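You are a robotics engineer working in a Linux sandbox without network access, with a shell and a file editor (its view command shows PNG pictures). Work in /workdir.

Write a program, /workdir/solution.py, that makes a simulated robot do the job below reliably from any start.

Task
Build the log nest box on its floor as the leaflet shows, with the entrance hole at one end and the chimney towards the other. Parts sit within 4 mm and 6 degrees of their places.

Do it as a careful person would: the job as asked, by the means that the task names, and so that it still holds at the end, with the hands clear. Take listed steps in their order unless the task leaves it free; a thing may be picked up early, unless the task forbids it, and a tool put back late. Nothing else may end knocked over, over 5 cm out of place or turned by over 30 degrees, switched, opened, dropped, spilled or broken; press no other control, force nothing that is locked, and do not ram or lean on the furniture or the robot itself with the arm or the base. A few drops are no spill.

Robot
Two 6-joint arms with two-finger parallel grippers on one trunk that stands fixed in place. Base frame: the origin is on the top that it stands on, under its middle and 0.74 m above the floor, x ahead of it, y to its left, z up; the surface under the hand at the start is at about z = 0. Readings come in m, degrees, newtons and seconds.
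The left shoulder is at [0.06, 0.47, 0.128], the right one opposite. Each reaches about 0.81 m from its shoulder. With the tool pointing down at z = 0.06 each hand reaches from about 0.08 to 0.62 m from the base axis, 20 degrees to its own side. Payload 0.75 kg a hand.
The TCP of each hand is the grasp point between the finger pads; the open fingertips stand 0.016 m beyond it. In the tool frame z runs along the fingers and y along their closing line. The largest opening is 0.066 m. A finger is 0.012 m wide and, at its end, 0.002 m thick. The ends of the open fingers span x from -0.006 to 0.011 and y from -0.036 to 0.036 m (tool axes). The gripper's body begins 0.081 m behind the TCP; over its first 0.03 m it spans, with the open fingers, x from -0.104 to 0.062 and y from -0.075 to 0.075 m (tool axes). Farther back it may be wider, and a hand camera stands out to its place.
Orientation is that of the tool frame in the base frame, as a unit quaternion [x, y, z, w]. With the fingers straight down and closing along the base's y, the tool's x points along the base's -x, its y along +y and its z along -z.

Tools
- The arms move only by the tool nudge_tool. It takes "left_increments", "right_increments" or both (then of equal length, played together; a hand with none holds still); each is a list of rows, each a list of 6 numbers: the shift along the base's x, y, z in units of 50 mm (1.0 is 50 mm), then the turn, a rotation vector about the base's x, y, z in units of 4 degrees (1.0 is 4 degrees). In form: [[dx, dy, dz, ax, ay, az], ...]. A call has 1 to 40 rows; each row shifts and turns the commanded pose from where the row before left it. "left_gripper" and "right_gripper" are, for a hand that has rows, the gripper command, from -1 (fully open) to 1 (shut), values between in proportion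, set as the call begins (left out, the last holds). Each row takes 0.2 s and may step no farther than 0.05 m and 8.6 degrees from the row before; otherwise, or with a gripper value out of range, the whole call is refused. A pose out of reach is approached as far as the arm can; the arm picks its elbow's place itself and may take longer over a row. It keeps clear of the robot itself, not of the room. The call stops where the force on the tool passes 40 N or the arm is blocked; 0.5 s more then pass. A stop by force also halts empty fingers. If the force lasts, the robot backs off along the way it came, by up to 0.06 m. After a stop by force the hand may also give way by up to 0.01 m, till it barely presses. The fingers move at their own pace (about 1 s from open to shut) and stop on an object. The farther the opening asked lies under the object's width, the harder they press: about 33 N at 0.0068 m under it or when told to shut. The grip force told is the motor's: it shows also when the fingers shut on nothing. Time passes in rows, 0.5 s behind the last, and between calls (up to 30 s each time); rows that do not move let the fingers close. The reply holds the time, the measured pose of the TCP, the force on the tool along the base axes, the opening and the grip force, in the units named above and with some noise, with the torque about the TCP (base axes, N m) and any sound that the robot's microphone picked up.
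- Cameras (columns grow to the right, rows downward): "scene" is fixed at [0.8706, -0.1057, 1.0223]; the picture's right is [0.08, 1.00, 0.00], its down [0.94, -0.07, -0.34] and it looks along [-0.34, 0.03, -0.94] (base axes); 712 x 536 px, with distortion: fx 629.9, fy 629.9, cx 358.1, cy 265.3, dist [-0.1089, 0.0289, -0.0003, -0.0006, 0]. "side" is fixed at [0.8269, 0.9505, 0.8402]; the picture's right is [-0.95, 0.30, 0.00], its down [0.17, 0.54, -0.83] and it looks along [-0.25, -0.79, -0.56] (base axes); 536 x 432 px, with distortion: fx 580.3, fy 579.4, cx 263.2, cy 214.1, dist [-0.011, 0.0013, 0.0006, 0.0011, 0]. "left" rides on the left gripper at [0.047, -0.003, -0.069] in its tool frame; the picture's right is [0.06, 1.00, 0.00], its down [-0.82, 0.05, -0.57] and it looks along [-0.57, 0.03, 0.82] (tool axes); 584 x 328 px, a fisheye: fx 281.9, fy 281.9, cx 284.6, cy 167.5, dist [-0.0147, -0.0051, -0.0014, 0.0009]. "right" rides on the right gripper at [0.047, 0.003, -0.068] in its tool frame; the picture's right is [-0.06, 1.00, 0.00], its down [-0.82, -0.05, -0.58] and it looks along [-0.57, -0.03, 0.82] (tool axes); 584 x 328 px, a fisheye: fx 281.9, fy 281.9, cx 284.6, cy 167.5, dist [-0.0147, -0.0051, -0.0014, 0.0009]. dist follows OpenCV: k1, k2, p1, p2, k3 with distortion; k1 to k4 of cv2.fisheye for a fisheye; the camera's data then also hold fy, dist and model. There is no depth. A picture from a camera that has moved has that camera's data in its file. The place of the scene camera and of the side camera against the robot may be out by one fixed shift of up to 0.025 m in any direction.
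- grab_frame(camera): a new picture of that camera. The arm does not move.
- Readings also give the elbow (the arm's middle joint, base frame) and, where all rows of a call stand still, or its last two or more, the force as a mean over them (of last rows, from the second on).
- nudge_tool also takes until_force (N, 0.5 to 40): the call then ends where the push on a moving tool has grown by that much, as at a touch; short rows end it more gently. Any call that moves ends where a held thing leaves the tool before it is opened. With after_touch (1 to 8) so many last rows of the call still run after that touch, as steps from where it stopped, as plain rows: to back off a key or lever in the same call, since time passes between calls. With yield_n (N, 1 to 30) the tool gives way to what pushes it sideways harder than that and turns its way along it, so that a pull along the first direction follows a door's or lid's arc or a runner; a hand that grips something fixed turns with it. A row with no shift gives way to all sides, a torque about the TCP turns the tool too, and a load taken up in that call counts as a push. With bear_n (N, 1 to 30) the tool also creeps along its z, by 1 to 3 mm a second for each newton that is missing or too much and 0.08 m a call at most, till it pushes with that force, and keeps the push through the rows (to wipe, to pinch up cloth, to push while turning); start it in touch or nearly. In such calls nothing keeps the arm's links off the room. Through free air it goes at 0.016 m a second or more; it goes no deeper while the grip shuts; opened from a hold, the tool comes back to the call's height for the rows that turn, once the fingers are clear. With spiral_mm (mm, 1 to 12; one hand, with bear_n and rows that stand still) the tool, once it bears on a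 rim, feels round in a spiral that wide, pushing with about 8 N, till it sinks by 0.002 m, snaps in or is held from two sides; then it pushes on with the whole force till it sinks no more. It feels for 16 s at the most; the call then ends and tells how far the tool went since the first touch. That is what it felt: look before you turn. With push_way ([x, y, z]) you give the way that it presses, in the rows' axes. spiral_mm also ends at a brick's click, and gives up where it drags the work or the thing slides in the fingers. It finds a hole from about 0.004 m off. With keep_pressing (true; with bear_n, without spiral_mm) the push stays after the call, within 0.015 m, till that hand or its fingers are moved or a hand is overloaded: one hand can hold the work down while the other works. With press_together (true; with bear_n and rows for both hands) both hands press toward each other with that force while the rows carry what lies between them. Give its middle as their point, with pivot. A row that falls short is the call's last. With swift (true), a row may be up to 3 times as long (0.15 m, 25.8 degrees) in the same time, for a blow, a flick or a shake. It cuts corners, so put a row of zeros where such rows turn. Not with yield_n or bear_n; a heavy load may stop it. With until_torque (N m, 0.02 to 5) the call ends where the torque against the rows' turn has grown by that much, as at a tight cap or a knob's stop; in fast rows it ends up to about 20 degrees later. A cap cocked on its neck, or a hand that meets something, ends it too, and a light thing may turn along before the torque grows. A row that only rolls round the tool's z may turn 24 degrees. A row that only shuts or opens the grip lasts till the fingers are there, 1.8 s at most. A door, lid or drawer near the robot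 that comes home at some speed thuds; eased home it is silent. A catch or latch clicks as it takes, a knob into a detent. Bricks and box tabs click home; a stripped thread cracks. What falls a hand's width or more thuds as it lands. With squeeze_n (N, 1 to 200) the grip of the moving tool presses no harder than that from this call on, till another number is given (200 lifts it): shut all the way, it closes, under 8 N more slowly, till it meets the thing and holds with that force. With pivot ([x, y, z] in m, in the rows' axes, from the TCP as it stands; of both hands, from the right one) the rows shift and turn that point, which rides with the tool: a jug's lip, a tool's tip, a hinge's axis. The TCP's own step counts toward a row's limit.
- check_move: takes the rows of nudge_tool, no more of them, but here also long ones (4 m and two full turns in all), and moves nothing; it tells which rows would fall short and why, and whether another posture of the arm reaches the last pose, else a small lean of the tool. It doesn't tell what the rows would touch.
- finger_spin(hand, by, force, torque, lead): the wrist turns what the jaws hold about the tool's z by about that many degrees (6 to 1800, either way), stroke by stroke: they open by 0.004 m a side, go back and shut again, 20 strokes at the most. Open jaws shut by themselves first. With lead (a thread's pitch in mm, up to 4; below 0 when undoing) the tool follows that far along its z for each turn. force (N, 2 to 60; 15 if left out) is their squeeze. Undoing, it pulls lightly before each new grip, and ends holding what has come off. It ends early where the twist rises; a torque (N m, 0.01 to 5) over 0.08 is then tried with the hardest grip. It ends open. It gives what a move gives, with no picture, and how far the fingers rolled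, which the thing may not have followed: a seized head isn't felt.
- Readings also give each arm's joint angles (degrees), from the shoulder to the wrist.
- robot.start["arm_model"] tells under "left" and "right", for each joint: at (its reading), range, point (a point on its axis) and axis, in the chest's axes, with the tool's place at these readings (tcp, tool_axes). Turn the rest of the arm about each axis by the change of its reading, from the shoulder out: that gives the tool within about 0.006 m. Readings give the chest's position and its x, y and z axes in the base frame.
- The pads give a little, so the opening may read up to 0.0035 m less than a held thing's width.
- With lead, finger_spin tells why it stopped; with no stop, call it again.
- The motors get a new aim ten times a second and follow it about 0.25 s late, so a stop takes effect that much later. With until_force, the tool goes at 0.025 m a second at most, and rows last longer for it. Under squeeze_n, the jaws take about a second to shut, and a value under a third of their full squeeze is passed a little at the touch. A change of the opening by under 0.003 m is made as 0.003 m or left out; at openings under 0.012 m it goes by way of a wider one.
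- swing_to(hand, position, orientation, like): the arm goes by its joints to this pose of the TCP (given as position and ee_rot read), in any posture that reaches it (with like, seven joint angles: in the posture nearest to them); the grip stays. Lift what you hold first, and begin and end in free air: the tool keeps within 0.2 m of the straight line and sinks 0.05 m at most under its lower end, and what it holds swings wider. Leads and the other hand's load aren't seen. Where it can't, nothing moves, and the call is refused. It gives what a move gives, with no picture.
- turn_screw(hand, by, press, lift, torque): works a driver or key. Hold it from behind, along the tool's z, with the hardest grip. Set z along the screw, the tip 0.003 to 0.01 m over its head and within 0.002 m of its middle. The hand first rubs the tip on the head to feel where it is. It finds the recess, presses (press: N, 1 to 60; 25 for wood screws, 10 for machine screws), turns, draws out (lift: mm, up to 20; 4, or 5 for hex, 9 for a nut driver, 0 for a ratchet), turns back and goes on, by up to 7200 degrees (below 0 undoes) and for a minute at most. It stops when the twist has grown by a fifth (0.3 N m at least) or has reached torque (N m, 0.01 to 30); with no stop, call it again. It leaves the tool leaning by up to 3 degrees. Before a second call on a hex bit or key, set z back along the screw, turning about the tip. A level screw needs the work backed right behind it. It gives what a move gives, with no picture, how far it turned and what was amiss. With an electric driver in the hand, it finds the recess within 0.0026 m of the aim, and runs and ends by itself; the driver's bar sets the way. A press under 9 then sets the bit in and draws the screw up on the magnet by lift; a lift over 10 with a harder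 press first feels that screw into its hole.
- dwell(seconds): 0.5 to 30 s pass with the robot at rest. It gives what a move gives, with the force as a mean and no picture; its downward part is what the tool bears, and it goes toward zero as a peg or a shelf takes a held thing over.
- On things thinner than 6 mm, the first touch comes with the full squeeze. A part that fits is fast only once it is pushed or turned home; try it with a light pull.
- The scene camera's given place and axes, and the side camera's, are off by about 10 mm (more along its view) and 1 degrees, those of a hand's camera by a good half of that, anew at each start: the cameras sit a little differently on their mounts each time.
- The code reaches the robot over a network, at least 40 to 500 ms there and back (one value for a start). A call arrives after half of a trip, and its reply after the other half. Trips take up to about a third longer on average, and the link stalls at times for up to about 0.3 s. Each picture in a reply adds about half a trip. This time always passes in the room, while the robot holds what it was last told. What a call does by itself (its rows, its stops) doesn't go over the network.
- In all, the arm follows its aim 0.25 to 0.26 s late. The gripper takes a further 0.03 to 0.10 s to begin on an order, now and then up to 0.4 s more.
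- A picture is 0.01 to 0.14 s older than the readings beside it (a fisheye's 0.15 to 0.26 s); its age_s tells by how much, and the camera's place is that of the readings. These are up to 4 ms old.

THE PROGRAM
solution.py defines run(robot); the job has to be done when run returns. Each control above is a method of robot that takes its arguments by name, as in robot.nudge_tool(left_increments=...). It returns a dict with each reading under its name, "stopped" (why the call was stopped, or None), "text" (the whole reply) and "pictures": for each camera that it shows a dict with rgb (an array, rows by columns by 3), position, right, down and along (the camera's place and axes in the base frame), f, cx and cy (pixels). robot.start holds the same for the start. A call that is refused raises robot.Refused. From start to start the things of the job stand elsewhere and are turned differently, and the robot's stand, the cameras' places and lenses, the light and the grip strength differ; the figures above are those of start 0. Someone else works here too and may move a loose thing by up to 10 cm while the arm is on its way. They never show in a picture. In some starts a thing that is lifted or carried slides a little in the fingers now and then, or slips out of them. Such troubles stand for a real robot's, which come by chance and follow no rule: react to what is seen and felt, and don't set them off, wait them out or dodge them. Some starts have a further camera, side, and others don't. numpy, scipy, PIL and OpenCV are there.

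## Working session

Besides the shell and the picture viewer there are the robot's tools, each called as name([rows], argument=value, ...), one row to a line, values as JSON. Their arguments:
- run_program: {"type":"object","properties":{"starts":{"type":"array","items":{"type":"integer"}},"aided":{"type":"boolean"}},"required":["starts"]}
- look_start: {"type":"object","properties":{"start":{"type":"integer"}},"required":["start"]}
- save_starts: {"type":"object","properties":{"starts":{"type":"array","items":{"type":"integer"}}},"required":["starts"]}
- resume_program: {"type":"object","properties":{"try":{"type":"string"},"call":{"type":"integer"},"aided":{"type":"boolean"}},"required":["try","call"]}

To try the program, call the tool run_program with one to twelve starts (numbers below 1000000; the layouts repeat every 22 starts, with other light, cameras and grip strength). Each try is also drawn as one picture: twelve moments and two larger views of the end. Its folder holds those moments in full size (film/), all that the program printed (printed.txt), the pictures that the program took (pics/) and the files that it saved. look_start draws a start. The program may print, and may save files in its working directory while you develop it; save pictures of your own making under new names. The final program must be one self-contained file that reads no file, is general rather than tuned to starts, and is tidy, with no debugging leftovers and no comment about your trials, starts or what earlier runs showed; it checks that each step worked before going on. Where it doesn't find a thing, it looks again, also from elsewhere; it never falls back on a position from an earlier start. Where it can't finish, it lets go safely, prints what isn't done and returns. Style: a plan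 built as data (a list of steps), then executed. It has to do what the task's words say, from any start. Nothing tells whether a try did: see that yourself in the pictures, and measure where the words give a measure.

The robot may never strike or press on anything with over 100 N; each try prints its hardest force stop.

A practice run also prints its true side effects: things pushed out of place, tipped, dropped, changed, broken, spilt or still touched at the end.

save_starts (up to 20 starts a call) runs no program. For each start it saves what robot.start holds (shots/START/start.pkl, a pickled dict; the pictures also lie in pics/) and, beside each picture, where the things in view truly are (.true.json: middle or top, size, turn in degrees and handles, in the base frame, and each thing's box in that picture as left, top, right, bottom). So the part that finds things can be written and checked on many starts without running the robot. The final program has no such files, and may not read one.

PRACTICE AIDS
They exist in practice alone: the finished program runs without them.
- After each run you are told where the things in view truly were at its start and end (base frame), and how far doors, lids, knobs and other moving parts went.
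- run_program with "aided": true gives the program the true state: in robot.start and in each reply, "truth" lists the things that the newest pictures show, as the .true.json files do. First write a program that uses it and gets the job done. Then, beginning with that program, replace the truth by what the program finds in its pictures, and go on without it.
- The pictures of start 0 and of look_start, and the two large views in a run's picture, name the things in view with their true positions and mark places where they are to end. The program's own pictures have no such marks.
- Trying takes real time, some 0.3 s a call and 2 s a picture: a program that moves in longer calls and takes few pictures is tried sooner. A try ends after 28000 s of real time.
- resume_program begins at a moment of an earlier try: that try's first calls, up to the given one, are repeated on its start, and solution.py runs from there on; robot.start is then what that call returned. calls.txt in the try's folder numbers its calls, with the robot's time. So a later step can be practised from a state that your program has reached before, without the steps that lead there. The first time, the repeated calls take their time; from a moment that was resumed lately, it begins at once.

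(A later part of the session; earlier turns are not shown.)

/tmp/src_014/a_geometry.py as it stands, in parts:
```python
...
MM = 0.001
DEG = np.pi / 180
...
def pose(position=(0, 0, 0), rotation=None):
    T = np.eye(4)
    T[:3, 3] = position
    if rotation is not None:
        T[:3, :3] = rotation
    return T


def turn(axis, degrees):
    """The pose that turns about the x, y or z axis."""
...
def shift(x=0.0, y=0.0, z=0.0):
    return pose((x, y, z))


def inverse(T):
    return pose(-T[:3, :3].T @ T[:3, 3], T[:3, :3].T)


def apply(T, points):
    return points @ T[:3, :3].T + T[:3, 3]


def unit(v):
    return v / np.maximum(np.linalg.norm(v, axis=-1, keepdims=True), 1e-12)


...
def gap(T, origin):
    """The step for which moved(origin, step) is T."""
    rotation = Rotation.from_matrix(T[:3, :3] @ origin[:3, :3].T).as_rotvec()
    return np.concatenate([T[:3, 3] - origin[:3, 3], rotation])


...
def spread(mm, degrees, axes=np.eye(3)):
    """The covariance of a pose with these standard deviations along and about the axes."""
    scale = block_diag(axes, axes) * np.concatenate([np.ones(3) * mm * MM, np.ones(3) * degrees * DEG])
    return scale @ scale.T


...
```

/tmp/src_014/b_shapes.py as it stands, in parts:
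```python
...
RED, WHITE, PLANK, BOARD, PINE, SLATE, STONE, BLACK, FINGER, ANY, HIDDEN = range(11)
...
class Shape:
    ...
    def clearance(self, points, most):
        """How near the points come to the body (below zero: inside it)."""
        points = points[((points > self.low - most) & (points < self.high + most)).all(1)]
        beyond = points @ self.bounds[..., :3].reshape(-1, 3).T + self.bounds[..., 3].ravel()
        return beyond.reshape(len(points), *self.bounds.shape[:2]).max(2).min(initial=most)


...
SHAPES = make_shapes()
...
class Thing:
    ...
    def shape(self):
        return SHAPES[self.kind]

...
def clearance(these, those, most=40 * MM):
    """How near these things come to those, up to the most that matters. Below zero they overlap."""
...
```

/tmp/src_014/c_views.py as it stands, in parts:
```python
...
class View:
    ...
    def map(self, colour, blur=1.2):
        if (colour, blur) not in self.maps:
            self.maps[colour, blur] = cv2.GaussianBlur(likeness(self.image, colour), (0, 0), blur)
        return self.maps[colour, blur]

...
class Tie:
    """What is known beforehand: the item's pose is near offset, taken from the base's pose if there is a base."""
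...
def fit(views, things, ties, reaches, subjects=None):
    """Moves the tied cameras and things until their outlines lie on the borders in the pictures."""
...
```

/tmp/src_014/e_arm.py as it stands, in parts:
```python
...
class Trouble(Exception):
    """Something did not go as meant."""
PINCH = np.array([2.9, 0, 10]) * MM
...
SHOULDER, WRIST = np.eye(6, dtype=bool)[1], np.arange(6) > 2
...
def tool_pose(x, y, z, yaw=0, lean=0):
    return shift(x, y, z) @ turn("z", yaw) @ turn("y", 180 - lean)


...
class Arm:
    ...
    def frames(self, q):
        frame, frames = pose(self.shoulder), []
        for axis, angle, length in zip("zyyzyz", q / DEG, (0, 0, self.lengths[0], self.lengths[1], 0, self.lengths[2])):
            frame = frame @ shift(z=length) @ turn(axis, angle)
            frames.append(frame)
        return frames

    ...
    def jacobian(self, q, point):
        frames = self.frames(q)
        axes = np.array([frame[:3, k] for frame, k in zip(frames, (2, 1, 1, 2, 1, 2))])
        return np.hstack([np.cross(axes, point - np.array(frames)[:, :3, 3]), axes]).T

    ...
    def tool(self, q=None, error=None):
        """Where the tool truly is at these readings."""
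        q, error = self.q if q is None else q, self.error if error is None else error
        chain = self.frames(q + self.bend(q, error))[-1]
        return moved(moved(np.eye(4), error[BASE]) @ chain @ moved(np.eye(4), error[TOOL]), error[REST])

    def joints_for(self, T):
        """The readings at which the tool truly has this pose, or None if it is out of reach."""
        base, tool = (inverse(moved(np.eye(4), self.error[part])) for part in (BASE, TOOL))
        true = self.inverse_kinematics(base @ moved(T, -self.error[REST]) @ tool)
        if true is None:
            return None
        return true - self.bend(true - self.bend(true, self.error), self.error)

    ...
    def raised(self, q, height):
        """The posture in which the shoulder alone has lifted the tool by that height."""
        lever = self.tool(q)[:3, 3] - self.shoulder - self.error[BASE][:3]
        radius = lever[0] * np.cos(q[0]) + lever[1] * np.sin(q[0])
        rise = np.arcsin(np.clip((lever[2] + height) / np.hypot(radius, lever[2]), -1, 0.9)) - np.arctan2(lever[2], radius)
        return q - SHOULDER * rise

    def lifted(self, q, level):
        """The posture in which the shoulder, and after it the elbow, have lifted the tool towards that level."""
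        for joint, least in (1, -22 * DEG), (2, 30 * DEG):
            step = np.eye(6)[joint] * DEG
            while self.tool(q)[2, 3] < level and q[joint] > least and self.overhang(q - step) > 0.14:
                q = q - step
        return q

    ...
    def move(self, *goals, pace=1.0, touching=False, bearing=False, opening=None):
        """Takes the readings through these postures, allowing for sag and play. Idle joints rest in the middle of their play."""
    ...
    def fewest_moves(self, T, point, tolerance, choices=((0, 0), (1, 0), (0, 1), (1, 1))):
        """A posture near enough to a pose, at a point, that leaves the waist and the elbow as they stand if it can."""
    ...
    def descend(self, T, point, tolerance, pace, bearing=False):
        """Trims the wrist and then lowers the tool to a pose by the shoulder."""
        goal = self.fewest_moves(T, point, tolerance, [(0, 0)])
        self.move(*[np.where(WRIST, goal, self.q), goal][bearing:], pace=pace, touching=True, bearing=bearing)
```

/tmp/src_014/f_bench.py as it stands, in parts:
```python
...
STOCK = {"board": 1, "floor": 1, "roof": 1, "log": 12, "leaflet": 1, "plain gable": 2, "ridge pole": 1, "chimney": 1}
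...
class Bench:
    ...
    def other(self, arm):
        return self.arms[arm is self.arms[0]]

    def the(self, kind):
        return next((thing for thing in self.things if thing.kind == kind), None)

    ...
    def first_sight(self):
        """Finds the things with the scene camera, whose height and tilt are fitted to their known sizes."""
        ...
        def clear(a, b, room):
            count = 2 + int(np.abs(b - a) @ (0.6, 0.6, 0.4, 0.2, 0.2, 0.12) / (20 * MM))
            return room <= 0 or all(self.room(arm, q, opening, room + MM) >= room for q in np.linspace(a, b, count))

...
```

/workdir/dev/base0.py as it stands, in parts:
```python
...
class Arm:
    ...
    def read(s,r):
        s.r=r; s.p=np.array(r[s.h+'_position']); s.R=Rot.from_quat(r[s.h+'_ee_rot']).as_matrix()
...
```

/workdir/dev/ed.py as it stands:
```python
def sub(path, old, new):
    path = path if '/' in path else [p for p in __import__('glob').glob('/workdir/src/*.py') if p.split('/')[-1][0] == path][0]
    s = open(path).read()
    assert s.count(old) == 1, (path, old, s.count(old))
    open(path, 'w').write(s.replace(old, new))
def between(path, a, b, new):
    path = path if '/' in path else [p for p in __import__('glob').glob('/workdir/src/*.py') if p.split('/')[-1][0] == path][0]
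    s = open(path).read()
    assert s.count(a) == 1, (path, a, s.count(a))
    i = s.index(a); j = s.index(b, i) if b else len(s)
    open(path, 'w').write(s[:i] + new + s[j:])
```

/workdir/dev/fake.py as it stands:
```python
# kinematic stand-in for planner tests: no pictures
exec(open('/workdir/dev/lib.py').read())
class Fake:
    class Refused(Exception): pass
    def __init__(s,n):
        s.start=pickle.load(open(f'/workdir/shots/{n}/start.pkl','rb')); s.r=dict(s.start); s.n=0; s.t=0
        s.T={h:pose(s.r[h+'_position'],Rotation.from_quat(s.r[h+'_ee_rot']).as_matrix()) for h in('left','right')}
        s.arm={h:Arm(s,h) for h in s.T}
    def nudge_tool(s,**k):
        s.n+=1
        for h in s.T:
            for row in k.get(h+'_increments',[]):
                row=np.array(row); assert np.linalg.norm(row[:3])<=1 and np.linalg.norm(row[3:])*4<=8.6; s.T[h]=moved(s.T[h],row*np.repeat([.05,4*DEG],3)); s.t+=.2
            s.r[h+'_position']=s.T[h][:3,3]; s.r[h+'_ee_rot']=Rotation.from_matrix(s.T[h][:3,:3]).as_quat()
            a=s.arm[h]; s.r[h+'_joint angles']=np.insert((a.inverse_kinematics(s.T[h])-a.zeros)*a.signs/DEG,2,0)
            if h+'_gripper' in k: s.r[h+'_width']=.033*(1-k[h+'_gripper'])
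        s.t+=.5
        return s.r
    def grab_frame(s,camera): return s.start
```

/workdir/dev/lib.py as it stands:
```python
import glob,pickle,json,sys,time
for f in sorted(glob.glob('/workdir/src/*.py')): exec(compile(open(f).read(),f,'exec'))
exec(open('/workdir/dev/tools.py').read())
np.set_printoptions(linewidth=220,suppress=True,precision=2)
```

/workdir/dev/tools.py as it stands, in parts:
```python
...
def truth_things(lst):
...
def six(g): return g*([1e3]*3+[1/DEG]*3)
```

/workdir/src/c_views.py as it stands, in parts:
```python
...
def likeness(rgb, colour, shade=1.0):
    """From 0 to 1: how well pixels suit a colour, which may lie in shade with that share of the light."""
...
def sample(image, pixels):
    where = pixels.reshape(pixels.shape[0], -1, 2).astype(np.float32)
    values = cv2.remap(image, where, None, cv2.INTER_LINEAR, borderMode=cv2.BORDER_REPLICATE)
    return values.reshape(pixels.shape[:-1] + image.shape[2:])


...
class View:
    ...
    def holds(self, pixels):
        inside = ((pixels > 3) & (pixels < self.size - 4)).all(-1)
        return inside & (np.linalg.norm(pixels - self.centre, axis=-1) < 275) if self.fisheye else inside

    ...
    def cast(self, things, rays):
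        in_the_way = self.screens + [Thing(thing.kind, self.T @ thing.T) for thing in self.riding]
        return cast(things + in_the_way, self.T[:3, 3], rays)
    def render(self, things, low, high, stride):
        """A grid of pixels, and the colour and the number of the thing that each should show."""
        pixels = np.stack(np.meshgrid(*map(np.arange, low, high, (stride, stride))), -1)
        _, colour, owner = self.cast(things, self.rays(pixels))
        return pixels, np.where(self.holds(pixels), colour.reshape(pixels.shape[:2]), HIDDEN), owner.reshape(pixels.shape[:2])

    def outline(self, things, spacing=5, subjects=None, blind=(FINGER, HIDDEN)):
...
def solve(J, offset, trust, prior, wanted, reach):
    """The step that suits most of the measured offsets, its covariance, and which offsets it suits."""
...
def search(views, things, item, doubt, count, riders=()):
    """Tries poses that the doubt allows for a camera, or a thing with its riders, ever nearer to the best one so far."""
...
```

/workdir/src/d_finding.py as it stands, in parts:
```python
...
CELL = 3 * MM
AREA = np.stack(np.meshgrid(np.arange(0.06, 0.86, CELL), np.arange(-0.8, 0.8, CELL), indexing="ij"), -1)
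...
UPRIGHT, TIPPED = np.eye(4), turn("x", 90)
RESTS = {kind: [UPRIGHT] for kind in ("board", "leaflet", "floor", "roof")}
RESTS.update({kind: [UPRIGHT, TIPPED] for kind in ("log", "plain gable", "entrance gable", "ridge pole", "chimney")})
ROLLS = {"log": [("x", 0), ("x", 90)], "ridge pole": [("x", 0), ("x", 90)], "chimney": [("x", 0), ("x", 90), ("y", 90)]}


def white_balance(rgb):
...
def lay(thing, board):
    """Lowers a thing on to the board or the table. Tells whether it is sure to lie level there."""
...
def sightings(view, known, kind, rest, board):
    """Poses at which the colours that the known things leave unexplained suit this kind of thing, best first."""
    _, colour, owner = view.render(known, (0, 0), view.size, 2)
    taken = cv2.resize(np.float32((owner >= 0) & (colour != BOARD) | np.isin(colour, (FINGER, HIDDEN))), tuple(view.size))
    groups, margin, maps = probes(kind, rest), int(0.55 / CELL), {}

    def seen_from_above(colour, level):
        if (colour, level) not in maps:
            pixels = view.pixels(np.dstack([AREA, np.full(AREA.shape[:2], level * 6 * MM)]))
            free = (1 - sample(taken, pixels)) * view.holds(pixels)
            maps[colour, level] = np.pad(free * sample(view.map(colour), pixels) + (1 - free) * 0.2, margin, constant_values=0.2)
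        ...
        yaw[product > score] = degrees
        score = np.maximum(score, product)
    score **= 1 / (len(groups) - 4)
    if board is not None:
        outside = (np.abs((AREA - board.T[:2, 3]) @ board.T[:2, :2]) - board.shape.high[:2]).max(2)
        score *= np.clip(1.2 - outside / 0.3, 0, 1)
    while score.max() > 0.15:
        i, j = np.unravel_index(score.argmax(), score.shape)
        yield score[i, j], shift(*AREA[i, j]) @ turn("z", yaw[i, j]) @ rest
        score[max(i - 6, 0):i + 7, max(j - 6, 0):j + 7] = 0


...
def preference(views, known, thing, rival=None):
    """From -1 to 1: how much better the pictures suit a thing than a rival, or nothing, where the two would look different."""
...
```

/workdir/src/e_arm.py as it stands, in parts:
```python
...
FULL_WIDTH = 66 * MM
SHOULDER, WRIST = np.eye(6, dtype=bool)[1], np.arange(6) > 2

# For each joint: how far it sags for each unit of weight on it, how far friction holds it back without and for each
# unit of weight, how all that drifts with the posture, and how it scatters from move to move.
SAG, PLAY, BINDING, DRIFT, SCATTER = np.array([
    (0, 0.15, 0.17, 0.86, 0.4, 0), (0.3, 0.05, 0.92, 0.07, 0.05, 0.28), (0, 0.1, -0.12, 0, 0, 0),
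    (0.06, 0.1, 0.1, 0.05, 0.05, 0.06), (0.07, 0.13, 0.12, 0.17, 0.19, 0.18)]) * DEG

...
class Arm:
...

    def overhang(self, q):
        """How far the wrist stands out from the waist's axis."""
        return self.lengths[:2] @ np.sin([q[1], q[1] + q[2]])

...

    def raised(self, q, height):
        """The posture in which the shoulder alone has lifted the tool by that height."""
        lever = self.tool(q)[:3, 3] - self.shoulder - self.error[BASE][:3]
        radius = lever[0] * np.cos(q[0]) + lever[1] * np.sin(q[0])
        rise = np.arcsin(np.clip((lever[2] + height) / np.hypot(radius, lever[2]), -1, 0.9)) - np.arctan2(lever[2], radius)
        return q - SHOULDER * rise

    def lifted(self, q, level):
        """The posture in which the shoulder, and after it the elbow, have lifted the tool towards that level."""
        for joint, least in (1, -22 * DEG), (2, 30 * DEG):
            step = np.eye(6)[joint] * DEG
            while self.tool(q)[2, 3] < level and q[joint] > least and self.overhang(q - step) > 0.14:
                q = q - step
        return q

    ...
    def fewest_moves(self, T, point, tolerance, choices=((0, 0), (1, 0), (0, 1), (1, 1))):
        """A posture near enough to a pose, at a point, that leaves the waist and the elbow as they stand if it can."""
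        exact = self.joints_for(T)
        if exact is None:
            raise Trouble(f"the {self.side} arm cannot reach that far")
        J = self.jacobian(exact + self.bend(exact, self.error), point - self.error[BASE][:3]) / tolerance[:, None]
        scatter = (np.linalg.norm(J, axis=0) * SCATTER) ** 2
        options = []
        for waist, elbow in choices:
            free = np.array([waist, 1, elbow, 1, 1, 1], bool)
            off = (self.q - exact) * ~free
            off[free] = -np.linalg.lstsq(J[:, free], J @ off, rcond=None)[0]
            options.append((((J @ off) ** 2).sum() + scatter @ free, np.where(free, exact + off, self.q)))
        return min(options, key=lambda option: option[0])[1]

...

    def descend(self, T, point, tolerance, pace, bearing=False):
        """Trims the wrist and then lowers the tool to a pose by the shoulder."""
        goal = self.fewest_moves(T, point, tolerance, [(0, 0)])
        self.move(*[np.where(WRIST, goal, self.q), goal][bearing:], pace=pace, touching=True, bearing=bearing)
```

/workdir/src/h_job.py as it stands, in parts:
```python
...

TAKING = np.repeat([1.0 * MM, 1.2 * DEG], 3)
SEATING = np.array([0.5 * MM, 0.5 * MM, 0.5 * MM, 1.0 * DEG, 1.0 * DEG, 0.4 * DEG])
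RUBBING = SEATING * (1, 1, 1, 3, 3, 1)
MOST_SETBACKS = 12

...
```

```bash
cd /workdir; export OMP_NUM_THREADS=1; cat > dev/y5.py <<'EOF'
# first sight over shots: preference of accepted things and of other candidates
exec(open('/workdir/dev/fake.py').read())
_refine=refine; C=[]
def refine(views,known,thing,board):
    s=_refine(views,known,thing,board); C.append((thing,s.share,preference(views,known,thing))); return s
for n in sys.argv[1:]:
    C.clear(); r=Fake(int(n)); b=Bench(r); b.first_sight()
    tr=truth_things(json.load(open(f'shots/{n}/pics/000_scene.true.json'))['things'])
    f=[t for t in tr if t.kind=='floor'][0]; d=f.middle-b.the('floor').middle
    out=[]
    for k in STOCK:
        acc=[(s,p) for t,s,p in C if t in b.things and t.kind==k]
        rej=[(s,p) for t,s,p in C if t.kind==k and s>.3 and all(np.linalg.norm((o.middle-t.middle)[:2])>.03 for o in b.things if o.kind==k)]
        out.append('%s %s%s'%(k[:3],'%.2f/%.2f'%tuple(np.min(acc,0)) if acc else '-',' (%.2f/%.2f)'%max(rej,key=lambda e:e[1]) if rej else ''))
    bad=[t.kind for t in tr if min([np.linalg.norm((o.middle+d-t.middle)[:2]) for o in b.things if o.kind[-3:]==t.kind[-3:]]+[1])>.015]
    print(n,' '.join(out),[k for k in b.missing if b.missing[k]],bad,flush=True)
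EOF
(python3 dev/y5.py $(seq 0 2 39) > /tmp/a.txt 2>&1 &  python3 dev/y5.py $(seq 1 2 39) > /tmp/b.txt 2>&1; wait); sort -n /tmp/a.txt /tmp/b.txt
```

```text
0 boa 0.56/0.13 (0.46/0.11) flo 0.85/0.53 (0.61/0.06) roo 0.78/0.82 (0.35/0.51) log 0.53/0.81 (0.33/0.46) lea 0.96/0.36 (0.86/0.35) pla 0.90/0.66 (0.45/0.30) rid 0.88/0.68 (0.52/0.42) chi 0.84/0.62 (0.44/-0.16) [] []
1 boa 0.64/0.11 (0.37/0.10) flo 0.93/0.40 (0.53/-0.03) roo 0.82/0.84 (0.36/0.65) log 0.45/0.72 (0.44/0.30) lea 0.61/0.39 (0.49/0.30) pla 0.81/0.71 (0.48/0.56) rid 0.88/0.73 (0.59/0.46) chi 0.59/0.47 (0.50/-0.04) [] []
2 boa 0.61/0.14 (0.32/0.11) flo 0.95/0.49 (0.56/0.06) roo 0.89/0.80 (0.52/0.61) log 0.53/0.82 (0.31/0.33) lea 0.95/0.35 (0.67/0.27) pla 0.86/0.67 (0.32/0.28) rid 0.91/0.59 (0.48/0.31) chi 0.89/0.64 (0.55/-0.10) [] []
3 boa 0.50/0.15 (0.35/0.14) flo 0.76/0.46 (0.45/-0.11) roo 0.89/0.81 (0.68/0.70) log 0.66/0.74 lea 0.94/0.40 (0.75/0.35) pla 0.85/0.49 (0.57/0.43) rid 0.91/0.61 (0.71/0.47) chi 0.75/0.51 (0.56/-0.02) [] []
4 boa 0.56/0.14 flo 0.97/0.45 (0.52/-0.16) roo 0.92/0.78 log 0.59/0.79 (0.43/0.31) lea 0.68/0.43 (0.31/0.32) pla 0.79/0.72 (0.71/0.31) rid 0.88/0.52 (0.69/0.30) chi 0.75/0.50 (0.44/-0.05) [] []
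5 boa 0.73/0.14 (0.42/0.12) flo 0.91/0.54 (0.57/0.05) roo 0.89/0.85 (0.39/0.50) log 0.59/0.80 lea 0.70/0.44 (0.35/0.29) pla 0.78/0.73 (0.56/0.17) rid 0.88/0.72 (0.50/0.41) chi 0.68/0.62 (0.45/-0.07) [] []
6 boa 0.69/0.17 (0.60/0.14) flo 0.91/0.52 (0.42/0.03) roo 0.93/0.82 (0.84/0.75) log 0.61/0.83 lea 0.86/0.41 (0.74/0.30) pla 0.86/0.65 (0.73/0.58) rid 0.91/0.63 (0.56/0.42) chi 0.85/0.59 (0.40/-0.27) [] []
7 boa 0.55/0.14 (0.35/0.12) flo 0.71/0.47 (0.43/0.01) roo 0.60/0.84 log 0.57/0.56 (0.31/-0.04) lea 0.76/0.39 (0.71/0.35) pla 0.89/0.69 (0.40/0.30) rid 0.86/0.61 (0.61/0.31) chi 0.80/0.51 (0.60/-0.12) [] ['log']
8 boa 0.58/0.13 (0.44/0.12) flo 0.73/0.51 (0.46/0.04) roo 0.94/0.79 (0.47/0.44) log 0.64/0.71 lea 0.64/0.43 (0.46/0.36) pla 0.67/0.80 (0.69/0.49) rid 0.92/0.55 (0.60/0.30) chi 0.86/0.54 (0.62/0.02) [] []
9 boa 0.43/0.16 (0.30/0.15) flo 0.91/0.52 (0.61/0.03) roo 0.87/0.82 (0.45/0.49) log 0.59/0.81 (0.31/0.14) lea 0.73/0.35 pla 0.85/0.64 (0.75/0.58) rid 0.90/0.64 (0.50/0.39) chi 0.64/0.53 (0.57/-0.02) [] []
10 boa 0.50/0.07 flo 0.91/0.38 (0.36/0.09) roo 0.69/0.79 (0.44/0.60) log 0.53/0.66 lea 0.65/0.39 pla 0.83/0.60 (0.36/0.39) rid 0.86/0.55 (0.55/0.36) chi 0.83/0.58 (0.36/-0.36) [] []
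11 boa 0.68/0.16 (0.46/0.13) flo 0.97/0.52 (0.57/0.00) roo 0.94/0.75 (0.45/0.34) log 0.59/0.75 lea 0.94/0.12 (0.80/0.12) pla 0.74/0.48 (0.33/0.30) rid 0.91/0.44 (0.44/0.24) chi 0.81/0.51 (0.50/-0.20) [] []
12 boa 0.77/0.13 (0.44/0.11) flo 0.92/0.50 (0.50/0.03) roo 0.86/0.80 log 0.51/0.78 (0.34/0.13) lea 0.78/0.41 (0.39/0.27) pla 0.89/0.69 (0.37/0.07) rid 0.83/0.58 (0.42/0.40) chi 0.63/0.56 (0.40/-0.06) [] []
13 boa 0.57/0.12 flo 0.82/0.53 (0.50/0.04) roo 0.89/0.83 (0.47/0.64) log 0.59/0.70 lea 0.63/0.43 (0.32/0.32) pla 0.60/0.68 (0.50/0.10) rid 0.91/0.71 (0.55/0.44) chi 0.84/0.61 (0.44/-0.00) [] []
14 boa 0.54/0.15 (0.45/0.13) flo 0.88/0.41 (0.52/-0.02) roo 0.95/0.78 (0.42/0.56) log 0.74/0.81 (0.33/0.27) lea 0.65/0.41 (0.57/0.43) pla 0.79/0.65 (0.46/0.32) rid 0.89/0.47 (0.47/0.16) chi 0.81/0.48 (0.38/-0.20) [] []
15 boa 0.48/0.13 (0.38/0.12) flo 0.85/0.49 (0.53/0.02) roo 0.81/0.80 (0.50/0.44) log 0.62/0.71 (0.40/0.18) lea 0.82/0.43 (0.65/0.34) pla 0.82/0.68 (0.56/0.17) rid 0.83/0.56 (0.56/0.37) chi 0.50/0.46 (0.38/-0.07) [] []
16 boa 0.45/0.10 (0.42/0.09) flo 0.94/0.49 (0.59/0.01) roo 0.92/0.78 (0.46/-0.01) log 0.54/0.76 (0.34/0.11) lea 0.56/0.43 (0.49/0.32) pla 0.79/0.60 (0.57/0.09) rid 0.88/0.64 (0.67/0.41) chi 0.69/0.47 (0.50/0.07) [] []
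17 boa 0.78/0.14 (0.41/0.12) flo 0.92/0.49 (0.51/0.01) roo 0.94/0.82 (0.49/0.48) log 0.67/0.80 (0.31/0.22) lea 0.66/0.39 (0.58/0.38) pla 0.80/0.76 (0.79/0.55) rid 0.80/0.63 (0.60/0.54) chi 0.81/0.61 (0.38/-0.18) [] []
18 boa 0.49/0.15 (0.45/0.13) flo 0.85/0.54 (0.32/-0.19) roo 0.94/0.80 (0.48/0.67) log 0.74/0.78 (0.35/-0.06) lea 0.87/0.43 pla 0.69/0.83 (0.54/0.72) rid 0.90/0.63 (0.62/0.51) chi 0.81/0.55 (0.60/-0.01) [] []
19 boa 0.65/0.12 (0.33/0.10) flo 0.95/0.47 (0.40/0.04) roo 0.91/0.78 (0.42/-0.03) log 0.50/0.78 (0.39/0.01) lea 0.79/0.43 (0.54/0.31) pla 0.88/0.66 (0.44/0.42) rid 0.91/0.57 (0.48/0.37) chi 0.47/0.47 (0.55/-0.03) [] []
20 boa 0.65/0.12 (0.49/0.09) flo 0.75/0.49 (0.34/-0.00) roo 0.79/0.78 (0.45/0.60) log 0.56/0.62 (0.39/0.36) lea 0.70/0.36 (0.48/0.42) pla 0.60/0.39 (0.31/0.35) rid 0.92/0.74 (0.52/0.50) chi 0.79/0.60 (0.44/0.12) [] []
21 boa 0.62/0.15 (0.35/0.12) flo 0.86/0.48 (0.56/0.02) roo 0.86/0.81 log 0.60/0.82 (0.31/0.18) lea 0.76/0.42 (0.35/0.28) pla 0.85/0.71 (0.47/0.04) rid 0.91/0.59 (0.52/0.39) chi 0.71/0.49 (0.78/-0.05) [] []
22 boa 0.57/0.05 (0.34/0.02) flo 0.75/0.32 (0.37/0.09) roo 0.86/0.62 (0.52/0.55) log 0.58/0.62 (0.45/0.38) lea 0.49/0.38 (0.37/0.31) pla 0.88/0.58 (0.48/0.30) rid 0.71/0.32 (0.38/0.06) chi 0.69/0.26 (0.31/-0.33) [] []
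23 boa 0.67/0.15 (0.47/0.13) flo 0.88/0.55 (0.53/0.04) roo 0.96/0.84 (0.50/0.65) log 0.61/0.81 lea 0.93/0.40 (0.85/0.40) pla 0.85/0.80 (0.42/0.22) rid 0.88/0.59 (0.47/-0.46) chi 0.90/0.63 (0.48/-0.07) [] []
24 boa 0.75/0.13 (0.45/0.11) flo 0.96/0.49 (0.47/0.09) roo 0.93/0.83 (0.42/0.35) log 0.54/0.80 (0.31/-0.02) lea 0.68/0.41 (0.49/0.32) pla 0.76/0.59 (0.40/0.03) rid 0.90/0.68 (0.50/0.37) chi 0.62/0.44 (0.50/-0.00) [] []
25 boa 0.70/0.17 (0.52/0.15) flo 0.96/0.54 (0.54/0.03) roo 0.95/0.83 (0.39/0.41) log 0.59/0.80 lea 0.94/0.40 (0.69/0.36) pla 0.87/0.63 (0.59/0.33) rid 0.90/0.67 (0.75/0.65) chi 0.80/0.61 (0.62/-0.05) [] []
26 boa 0.61/0.13 (0.37/0.11) flo 0.86/0.47 (0.55/0.02) roo 0.75/0.80 (0.35/-0.00) log 0.54/0.77 (0.33/0.29) lea 0.67/0.31 (0.55/0.28) pla 0.88/0.70 (0.54/0.33) rid 0.89/0.56 (0.54/0.34) chi 0.77/0.61 (0.43/-0.11) [] []
27 boa 0.55/0.15 (0.38/0.13) flo 0.92/0.55 (0.55/0.05) roo 0.97/0.86 (0.49/0.67) log 0.58/0.81 (0.44/0.11) lea 0.83/0.41 (0.55/0.34) pla 0.89/0.76 (0.38/0.45) rid 0.87/0.63 (0.79/0.59) chi 0.78/0.60 (0.55/-0.28) [] []
28 boa 0.55/0.15 (0.42/0.14) flo 0.79/0.52 (0.54/0.03) roo 0.95/0.84 (0.44/0.53) log 0.53/0.85 (0.37/-0.01) lea 0.96/0.40 (0.52/0.28) pla 0.83/0.59 (0.62/0.53) rid 0.87/0.66 (0.57/0.45) chi 0.73/0.59 (0.69/-0.00) [] []
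29 boa 0.52/0.13 (0.32/0.11) flo 0.85/0.50 (0.51/0.02) roo 0.86/0.84 (0.44/0.53) log 0.59/0.74 (0.45/-0.07) lea 0.57/0.37 (0.55/0.33) pla 0.79/0.73 (0.42/0.16) rid 0.90/0.70 (0.87/0.53) chi 0.88/0.65 (0.42/-0.04) [] []
30 boa 0.79/0.14 (0.54/0.13) flo 0.84/0.47 (0.53/0.02) roo 0.91/0.76 (0.53/0.28) log 0.58/0.81 lea 0.56/0.37 (0.32/0.18) pla 0.84/0.70 (0.55/0.18) rid 0.85/0.56 (0.71/0.51) chi 0.79/0.52 (0.62/0.20) [] []
31 boa 0.54/0.12 (0.51/0.09) flo 0.91/0.48 (0.36/0.03) roo 0.89/0.80 (0.45/0.41) log 0.74/0.81 (0.56/0.47) lea 0.83/0.41 (0.40/0.22) pla 0.82/0.71 (0.74/0.64) rid 0.90/0.62 (0.73/0.58) chi 0.73/0.49 (0.42/0.22) [] []
32 boa 0.50/0.07 flo 0.92/0.40 (0.53/0.16) roo 0.79/0.74 (0.41/0.55) log 0.61/0.67 (0.39/0.21) lea 0.67/0.40 (0.36/-0.18) pla 0.71/0.57 (0.50/0.40) rid 0.89/0.55 (0.67/0.37) chi 0.59/0.45 [] []
33 boa 0.61/0.14 (0.43/0.12) flo 0.93/0.47 (0.53/0.16) roo 0.88/0.81 (0.47/0.48) log 0.58/0.73 (0.41/0.11) lea 0.61/0.41 (0.71/0.31) pla 0.86/0.47 (0.46/0.16) rid 0.86/0.74 (0.51/-0.50) chi 0.88/0.64 (0.31/-0.07) [] []
34 boa 0.61/0.13 (0.50/0.11) flo 0.89/0.50 (0.52/0.02) roo 0.77/0.88 log 0.59/0.75 (0.52/0.25) lea 0.74/0.35 pla 0.79/0.73 (0.50/0.47) rid 0.91/0.63 (0.35/-0.54) chi 0.88/0.68 (0.33/-0.21) [] []
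35 boa 0.56/0.14 (0.43/0.12) flo 0.63/0.49 (0.52/0.01) roo 0.77/0.85 (0.37/0.52) log 0.54/0.72 lea 0.61/0.43 (0.58/0.32) pla 0.92/0.68 (0.42/0.09) rid 0.91/0.64 (0.54/0.41) chi 0.86/0.63 (0.59/-0.08) [] []
36 boa 0.56/0.13 (0.35/0.12) flo 0.52/0.50 (0.41/0.02) roo 0.75/0.82 (0.37/0.64) log 0.50/0.84 lea 0.55/0.41 (0.41/0.39) pla 0.88/0.72 (0.68/0.52) rid 0.91/0.71 (0.44/0.42) chi 0.75/0.59 (0.50/-0.02) [] []
37 boa 0.55/0.14 (0.44/0.13) flo 0.92/0.56 (0.46/-0.07) roo 0.91/0.85 (0.48/0.64) log 0.53/0.74 (0.35/0.14) lea 0.71/0.36 (0.33/0.27) pla 0.86/0.71 (0.67/-0.58) rid 0.88/0.78 (0.54/0.39) chi 0.74/0.69 (0.65/-0.03) [] []
38 boa 0.55/0.16 (0.39/0.14) flo 0.92/0.54 (0.61/0.03) roo 0.94/0.80 (0.39/0.60) log 0.58/0.74 (0.37/0.04) lea 0.78/0.42 (0.67/0.32) pla 0.86/0.68 (0.65/0.50) rid 0.92/0.59 (0.46/0.36) chi 0.76/0.55 (0.67/0.00) [] []
39 boa 0.44/0.12 (0.42/0.09) flo 0.81/0.46 (0.57/0.02) roo 0.81/0.80 (0.57/0.45) log 0.76/0.81 lea 0.94/0.44 pla 0.72/0.77 (0.86/0.58) rid 0.88/0.58 (0.65/0.39) chi 0.56/0.45 (0.57/-0.14) [] []
```

```bash
cd /workdir; export OMP_NUM_THREADS=1; cat > /tmp/e2.py <<'EOF'
exec(open('dev/ed.py').read())
# ---- views
sub('c','''        """A grid of pixels, and the colour and the number of the thing that each should show."""
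        pixels = np.stack(np.meshgrid(*map(np.arange, low, high, (stride, stride))), -1)
        _, colour, owner = self.cast(things, self.rays(pixels))
        return pixels, np.where(self.holds(pixels), colour.reshape(pixels.shape[:2]), HIDDEN), owner.reshape(pixels.shape[:2])
''','''        """A grid of pixels, and the depth, the colour and the number of the thing that each should show."""
        pixels = np.stack(np.meshgrid(*map(np.arange, low, high, (stride, stride))), -1)
        depth, colour, owner = (column.reshape(pixels.shape[:2]) for column in self.cast(things, self.rays(pixels)))
        return pixels, depth, np.where(self.holds(pixels), colour, HIDDEN), owner
''')
# ---- finding
sub('d','_, colour, owner = view.render(known, (0, 0), view.size, 2)','*_, colour, owner = view.render(known, (0, 0), view.size, 2)')
sub('d','''RESTS.update({kind: [UPRIGHT, TIPPED] for kind in ("log", "plain gable", "entrance gable", "ridge pole", "chimney")})
ROLLS = {"log": [("x", 0), ("x", 90)], "ridge pole": [("x", 0), ("x", 90)], "chimney": [("x", 0), ("x", 90), ("y", 90)]}
''','''RESTS.update({kind: [UPRIGHT, TIPPED] for kind in ("log", "plain gable", "entrance gable", "ridge pole", "chimney")})
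ROLLS = {"log": [UPRIGHT, TIPPED], "ridge pole": [UPRIGHT, TIPPED], "chimney": [UPRIGHT, TIPPED, turn("y", 90)]}
FIXTURES = "board", "leaflet", "floor"
''')
sub('d','yield score[i, j], shift(*AREA[i, j]) @ turn("z", yaw[i, j]) @ rest','yield shift(*AREA[i, j]) @ turn("z", yaw[i, j]) @ rest')
between('d','def refine(',None,'''def suitability(rgb, colours):
    return np.where(colours == ANY, 0.35, likeness(rgb, colours, 0.3))


def preference(views, known, thing, rival=None):
    """From -1 to 1: how much better the pictures suit a thing than a rival, or nothing, where the two would look different."""
    values = [np.zeros(20)]
    for view in views:
        box = view.pixels(np.vstack([apply(each.T, each.shape.corners) for each in (thing, rival) if each]))
        low, high = np.maximum(box.min(0), 0), np.minimum(box.max(0), view.size)
        if (high - low > 2).all():
            stride = max(1.5, np.sqrt(np.prod(high - low) / 4000))
            (pixels, _, own, _), (_, _, other, _) = (view.render(known + [each] * bool(each), low, high, stride) for each in (thing, rival))
            differ = (own != other) & (own != HIDDEN) & (other != HIDDEN)
            rgb = sample(view.image, pixels)[differ]
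            values.append(suitability(rgb, own[differ]) - suitability(rgb, other[differ]))
    return np.concatenate(values).mean()


def patches(shape):
    """Points spread over a body's skin, the way that each faces, and its colour."""
    size = shape.high - shape.low
    counts = np.maximum(2, np.round(size / np.sqrt(size @ np.roll(size, 1) / 110))).astype(int)
    grid = [low + extent * (np.arange(count) + 0.5) / count for low, extent, count in zip(shape.low, size, counts)]
    found = []
    for normal in np.vstack([np.eye(3), -np.eye(3)]):
        rays = unit(np.array(list(itertools.product(*([0] if n else line for n, line in zip(normal, grid))))) - 100 * normal)
        near, way, colour = shape.cast(100 * normal, rays)
        found += [(100 * normal + ray * far, normal, tint) for ray, far, tint in zip(rays[near], way, colour) if far < np.inf and tint < ANY]
    return map(np.array, zip(*found))


def novelty(view, known, colours):
    """On a coarse grid: how much better each pixel suits these colours than the known things, and how far off those are."""
    pixels, depth, expected, _ = view.render(known, (0, 0), view.size, 2)
    rgb, open_to_view = sample(view.image, pixels), (expected != HIDDEN) & (expected != FINGER)
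    gains = np.zeros((ANY, *depth.shape), np.float32)
    for colour in colours:
        gains[colour] = cv2.GaussianBlur((likeness(rgb, colour, 0.3) - suitability(rgb, expected)) * open_to_view, (0, 0), 0.8)
    return gains, np.minimum(depth, 9)


def tumble(views, known, kind, near=None):
    """The pose in which a fallen thing, resting on whatever lies there, best explains what the known things don't."""
    random, (points, normals, colours) = np.random.default_rng(0), patches(SHAPES[kind])
    maps, main = [novelty(view, known, set(colours)) for view in views], np.bincount(colours).argmax()
    seeds = []
    for view, (gains, depth) in zip(views, maps):
        rows, columns = np.nonzero(cv2.erode(gains[main], np.ones((2, 2))) > 0.3)
        if len(rows):
            seeds += list(view.T[:3, 3] + view.rays(2 * np.column_stack([columns, rows])) * (depth[rows, columns, None] - 25 * MM))
    middle, reach = (AREA.mean((0, 1)), (0.4, 0.8)) if near is None else (near[:2], 0.1)
    seeds = np.array([seed for seed in seeds if (np.abs(seed[:2] - middle) < reach).all()])
    if not len(seeds):
        return None
    eye = np.array([0.4, 0, 100])
    ground = 100 - cast(known, eye, unit(np.insert(AREA, 2, 0, 2).reshape(-1, 3) - eye))[0].reshape(AREA.shape[:2])
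    ground += np.linalg.norm(np.insert(AREA, 2, 0, 2) - eye, axis=2) - 100
    centre = points.mean(0)

    def judge(R, at):
        levers = np.float32((points - centre) @ R.transpose(0, 2, 1))
        i, j = np.clip(np.round((levers[..., :2] + at[:, None, :2] - AREA[0, 0]) / CELL), 0, np.array(ground.shape) - 1).astype(int).T
        gaps = levers[..., 2] - ground[i.T, j.T]
        at[:, 2] = -gaps.min(1)
        wobble = np.max([np.where(sign * levers[..., k] > 0, gaps, 1).min(1) for k in (0, 1) for sign in (1, -1)], axis=0) + at[:, 2]
        score, skin, facing = -wobble / (70 * MM), levers + np.float32(at[:, None]), np.float32(normals @ R.transpose(0, 2, 1))
        for view, (gains, depth) in zip(views, maps):
            towards = np.float32(view.T[:3, 3]) - skin
            far = np.linalg.norm(towards, axis=2)
            u, v = np.clip(np.round(view.pixels(skin) / 2), 0, np.array(depth.shape[::-1]) - 1).astype(int).T
            shown = np.maximum(0, (facing * towards).sum(2) / far) * (far < depth[v.T, u.T] + 8 * MM)
            score += (shown * gains[colours, v.T, u.T]).sum(1) * 4 / (len(points) * len(views))
        return np.argsort(-score)[:60]

    count = 10000
    tilts = random.normal(size=(count, 3)) * random.choice([0, 10 * DEG, 30 * DEG], (count, 1))
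    yaws = Rotation.from_rotvec(random.uniform(-np.pi, np.pi, (count, 1)) * (0, 0, 1))
    R = (yaws * Rotation.from_rotvec(tilts) * Rotation.create_group("O")[random.integers(24, size=count)]).as_matrix()
    at = random.choice(seeds, count) - (R @ (random.choice(points[colours == main], count) - centre)[..., None])[..., 0]
    for scale in 10, 7, 5, 3, 2:
        best = np.repeat(judge(R, at), 40)
        steps = random.normal(size=(len(best), 6)) * scale * np.repeat([MM, DEG], 3) * random.uniform(size=(len(best), 1))
        R, at = Rotation.from_rotvec(steps[:, 3:]).as_matrix() @ R[best], at[best] + steps[:, :3]
    best = judge(R, at)[0]
    return Thing(kind, pose(at[best] - R[best] @ centre, R[best]), spread(5, 5))


def refine(views, known, thing, board):
    """Fits a thing that lies roughly so to the pictures. Tells what share of its outline they bear out."""
    lay(thing, board)
    degrees = 0.7 / np.linalg.norm(thing.shape.high - thing.shape.low)
    search(views, known + [thing], thing, spread((6, 6, 0.01), (0.01, 0.01, degrees)), 1200)
    lay(thing, board)
    return fit(views, known + [thing], [Tie(thing, thing.T, thing.doubt)], (3, 2, 2), [thing])[thing].share


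def fallen(views, known, kind, near=None):
    """The ways in which a fallen thing may lie, each with the share of its outline that the pictures bear out."""
    rough = tumble(views, known, kind, near)
    for roll in ROLLS.get(kind, [UPRIGHT]) if rough else []:
        thing = replace(rough, T=rough.T @ roll)
        yield 0.9 * fit(views, known + [thing], [Tie(thing, thing.T, spread(3, 4))], (5, 3, 2, 2), [thing])[thing].share, thing


def likeliest(views, known, tried, count=1, least=0.35):
    """Up to count of the tried things that outline and colours bear out best, and that overlap no others."""
    tried = [(share, preference(views, known, thing), thing) for share, thing in tried if share > least]
    found = []
    for _, colouring, thing in sorted(tried, key=lambda entry: -entry[0] * entry[1]):
        core = apply(thing.T, 0.7 * thing.shape.skin) + 0.3 * thing.middle - 0.3 * thing.T[:3, 3]
        depth = min((other.shape.clearance(apply(inverse(other.T), core), MM) for other in known + found if other.kind != "board"), default=0)
        if len(found) < count and depth > -2 * MM and colouring > (0 if thing.kind in FIXTURES else 0.2):
            thing.T = thing.T @ turn("x", 180 * (thing.kind in ROLLS and thing.T[2, 2] < 0))
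            found.append(thing)
    return found


def find(view, known, kind, count, board, any_way_up=True, least=0.35):
    """Up to count things of a kind that the picture shows besides the known ones."""
    tried = list(fallen([view], known, kind)) if any_way_up and kind not in FIXTURES else []
    for rest in RESTS[kind][:1 + any_way_up]:
        own = []
        for T in sightings(view, known, kind, rest, board):
            if len(own) == count + 4:
                break
            if all(np.linalg.norm((other.T - T)[:2, 3]) > 30 * MM for share, other in own if share > 0.5):
                thing = Thing(kind, T)
                own.append((refine([view], known, thing, board), thing))
        tried += own
    return likeliest([view], known, tried, count, least)
''')
# ---- arm
between('e','    def raised(self','    def lifted(','''    def raised(self, q, height):
        """The posture in which shoulder and wrist have lifted the fingertips straight up by that height."""
        goal = shift(z=height) @ self.frames(q)[-1] @ pose(PINCH)
        for _ in range(2 * bool(height)):
            tip = self.frames(q)[-1] @ pose(PINCH)
            J = self.jacobian(q, tip[:3, 3]) * (SHOULDER | WRIST) / TAKING[:, None]
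            q = q + np.linalg.solve(J.T @ J + np.eye(6) * 30, J.T @ (gap(goal, tip) / TAKING))
        return np.clip(q, self.low - 2 * DEG, self.high + 2 * DEG)

''')
sub('e','''    def overhang(self, q):''','''    def posture(self, T):
        q = self.joints_for(T)
        if q is None:
            raise Trouble(f"the {self.side} arm cannot reach that far")
        return q

    def overhang(self, q):''')
sub('e','''        exact = self.joints_for(T)
        if exact is None:
            raise Trouble(f"the {self.side} arm cannot reach that far")
''','''        exact = self.posture(T)
''')
between('e','    def descend(',None,'''    def descend(self, T, point, tolerance, pace, bearing=False):
        """Trims the wrist, and then lowers the tool straight to a pose."""
        goal = self.fewest_moves(T, point, tolerance, [(0, 0)])
        height = apply(self.tool() - self.tool(goal), PINCH)[2]
        trimmed = [] if bearing or height < 4 * MM else [self.raised(goal, height - MM)]
        self.move(*trimmed, goal, pace=pace, touching=True, bearing=bearing)
''')
sub('e','''SHOULDER, WRIST = np.eye(6, dtype=bool)[1], np.arange(6) > 2
''','''SHOULDER, WRIST = np.eye(6, dtype=bool)[1], np.arange(6) > 2

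# How much each way of missing a pose matters.
TAKING = np.repeat([1.0 * MM, 1.2 * DEG], 3)
SEATING = np.array([0.5 * MM, 0.5 * MM, 0.5 * MM, 1.0 * DEG, 1.0 * DEG, 0.4 * DEG])
RUBBING = SEATING * (1, 1, 1, 3, 3, 1)
''')
between('h','TAKING = np.repeat','MOST_SETBACKS','')
EOF
python3 /tmp/e2.py; cat > /tmp/t.py <<'EOF'
exec(open('/workdir/dev/fake.py').read())
r=Fake(0); a=r.arm['left']
for x,y,yaw,lean in (.25,.35,0,0),(.3,.3,90,30),(.5,.1,0,40),(.55,0,-40,60),(.4,.2,-60,-30):
    q=a.joints_for(tool_pose(x,y,.02,yaw,lean))
    if q is None: continue
    for h in .013,.055,-.05:
        t=time.time(); u=a.raised(q,h); t=time.time()-t
        print(h,(u-q)/DEG,six(gap(a.tool(u)@pose(PINCH),a.tool(q)@pose(PINCH))),'%.1fms'%(t*1e3))
EOF
python3 /tmp/t.py
```

```text
0.013 [ 0.   -3.32  0.   -0.    1.84 -0.01] [-0.24  0.15 12.87 -0.79 -1.25  0.01] 0.6ms
0.055 [  0.   -14.27   0.    -0.     6.56  -0.06] [-1.18  0.74 54.1  -4.12 -6.52  0.06] 0.6ms
-0.05 [ 0.   12.41  0.   -0.   -8.65  0.03] [  0.62  -0.39 -49.8    2.01   3.18  -0.03] 0.5ms
0.013 [ 0.   -2.23  0.   -0.15  1.32  0.78] [-0.09  0.15 12.96 -0.61 -0.42 -0.24] 0.6ms
0.055 [ 0.   -9.76  0.   -0.44  4.75  3.33] [-0.52  0.89 54.7  -3.43 -2.46 -1.37] 0.5ms
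-0.05 [ 0.    8.21  0.    0.92 -6.12 -3.05] [  0.18  -0.29 -49.95   1.23   0.84   0.47] 0.5ms
0.013 [ 0.   -1.46  0.   -0.88  0.68  1.38] [-0.06  0.05 12.99 -0.2  -0.28 -0.16] 0.5ms
0.055 [ 0.   -6.09  0.   -2.95  2.39  5.17] [-0.37  0.26 54.91 -1.16 -1.61 -0.96] 0.5ms
-0.05 [ 0.    5.78  0.    4.83 -3.2  -6.56] [  0.06  -0.1  -50.     0.33   0.45   0.24] 0.5ms
0.013 [ 0.   -1.43  0.   -9.81  3.71  9.84] [12.22  6.89 22.19 -0.53 -3.38  3.12] 0.5ms
0.055 [  0.    -5.56   0.   -39.94   3.71  40.1 ] [14.12 14.29 56.73  0.51 -3.36  4.8 ] 0.5ms
-0.05 [  0.     6.23   0.    23.96   6.76 -24.19] [ -0.33   1.27 -50.11  -0.95  -1.18   0.11] 0.5ms
0.013 [ 0.   -1.52  0.    0.02  0.94  0.23] [-0.09  0.1  12.98 -0.4  -0.38 -0.08] 0.5ms
0.055 [ 0.   -6.6   0.    0.09  3.36  1.02] [-0.51  0.57 54.85 -2.26 -2.16 -0.44] 0.5ms
-0.05 [ 0.    5.62  0.   -0.06 -4.43 -0.86] [  0.18  -0.19 -49.98   0.81   0.77   0.15] 0.5ms
```

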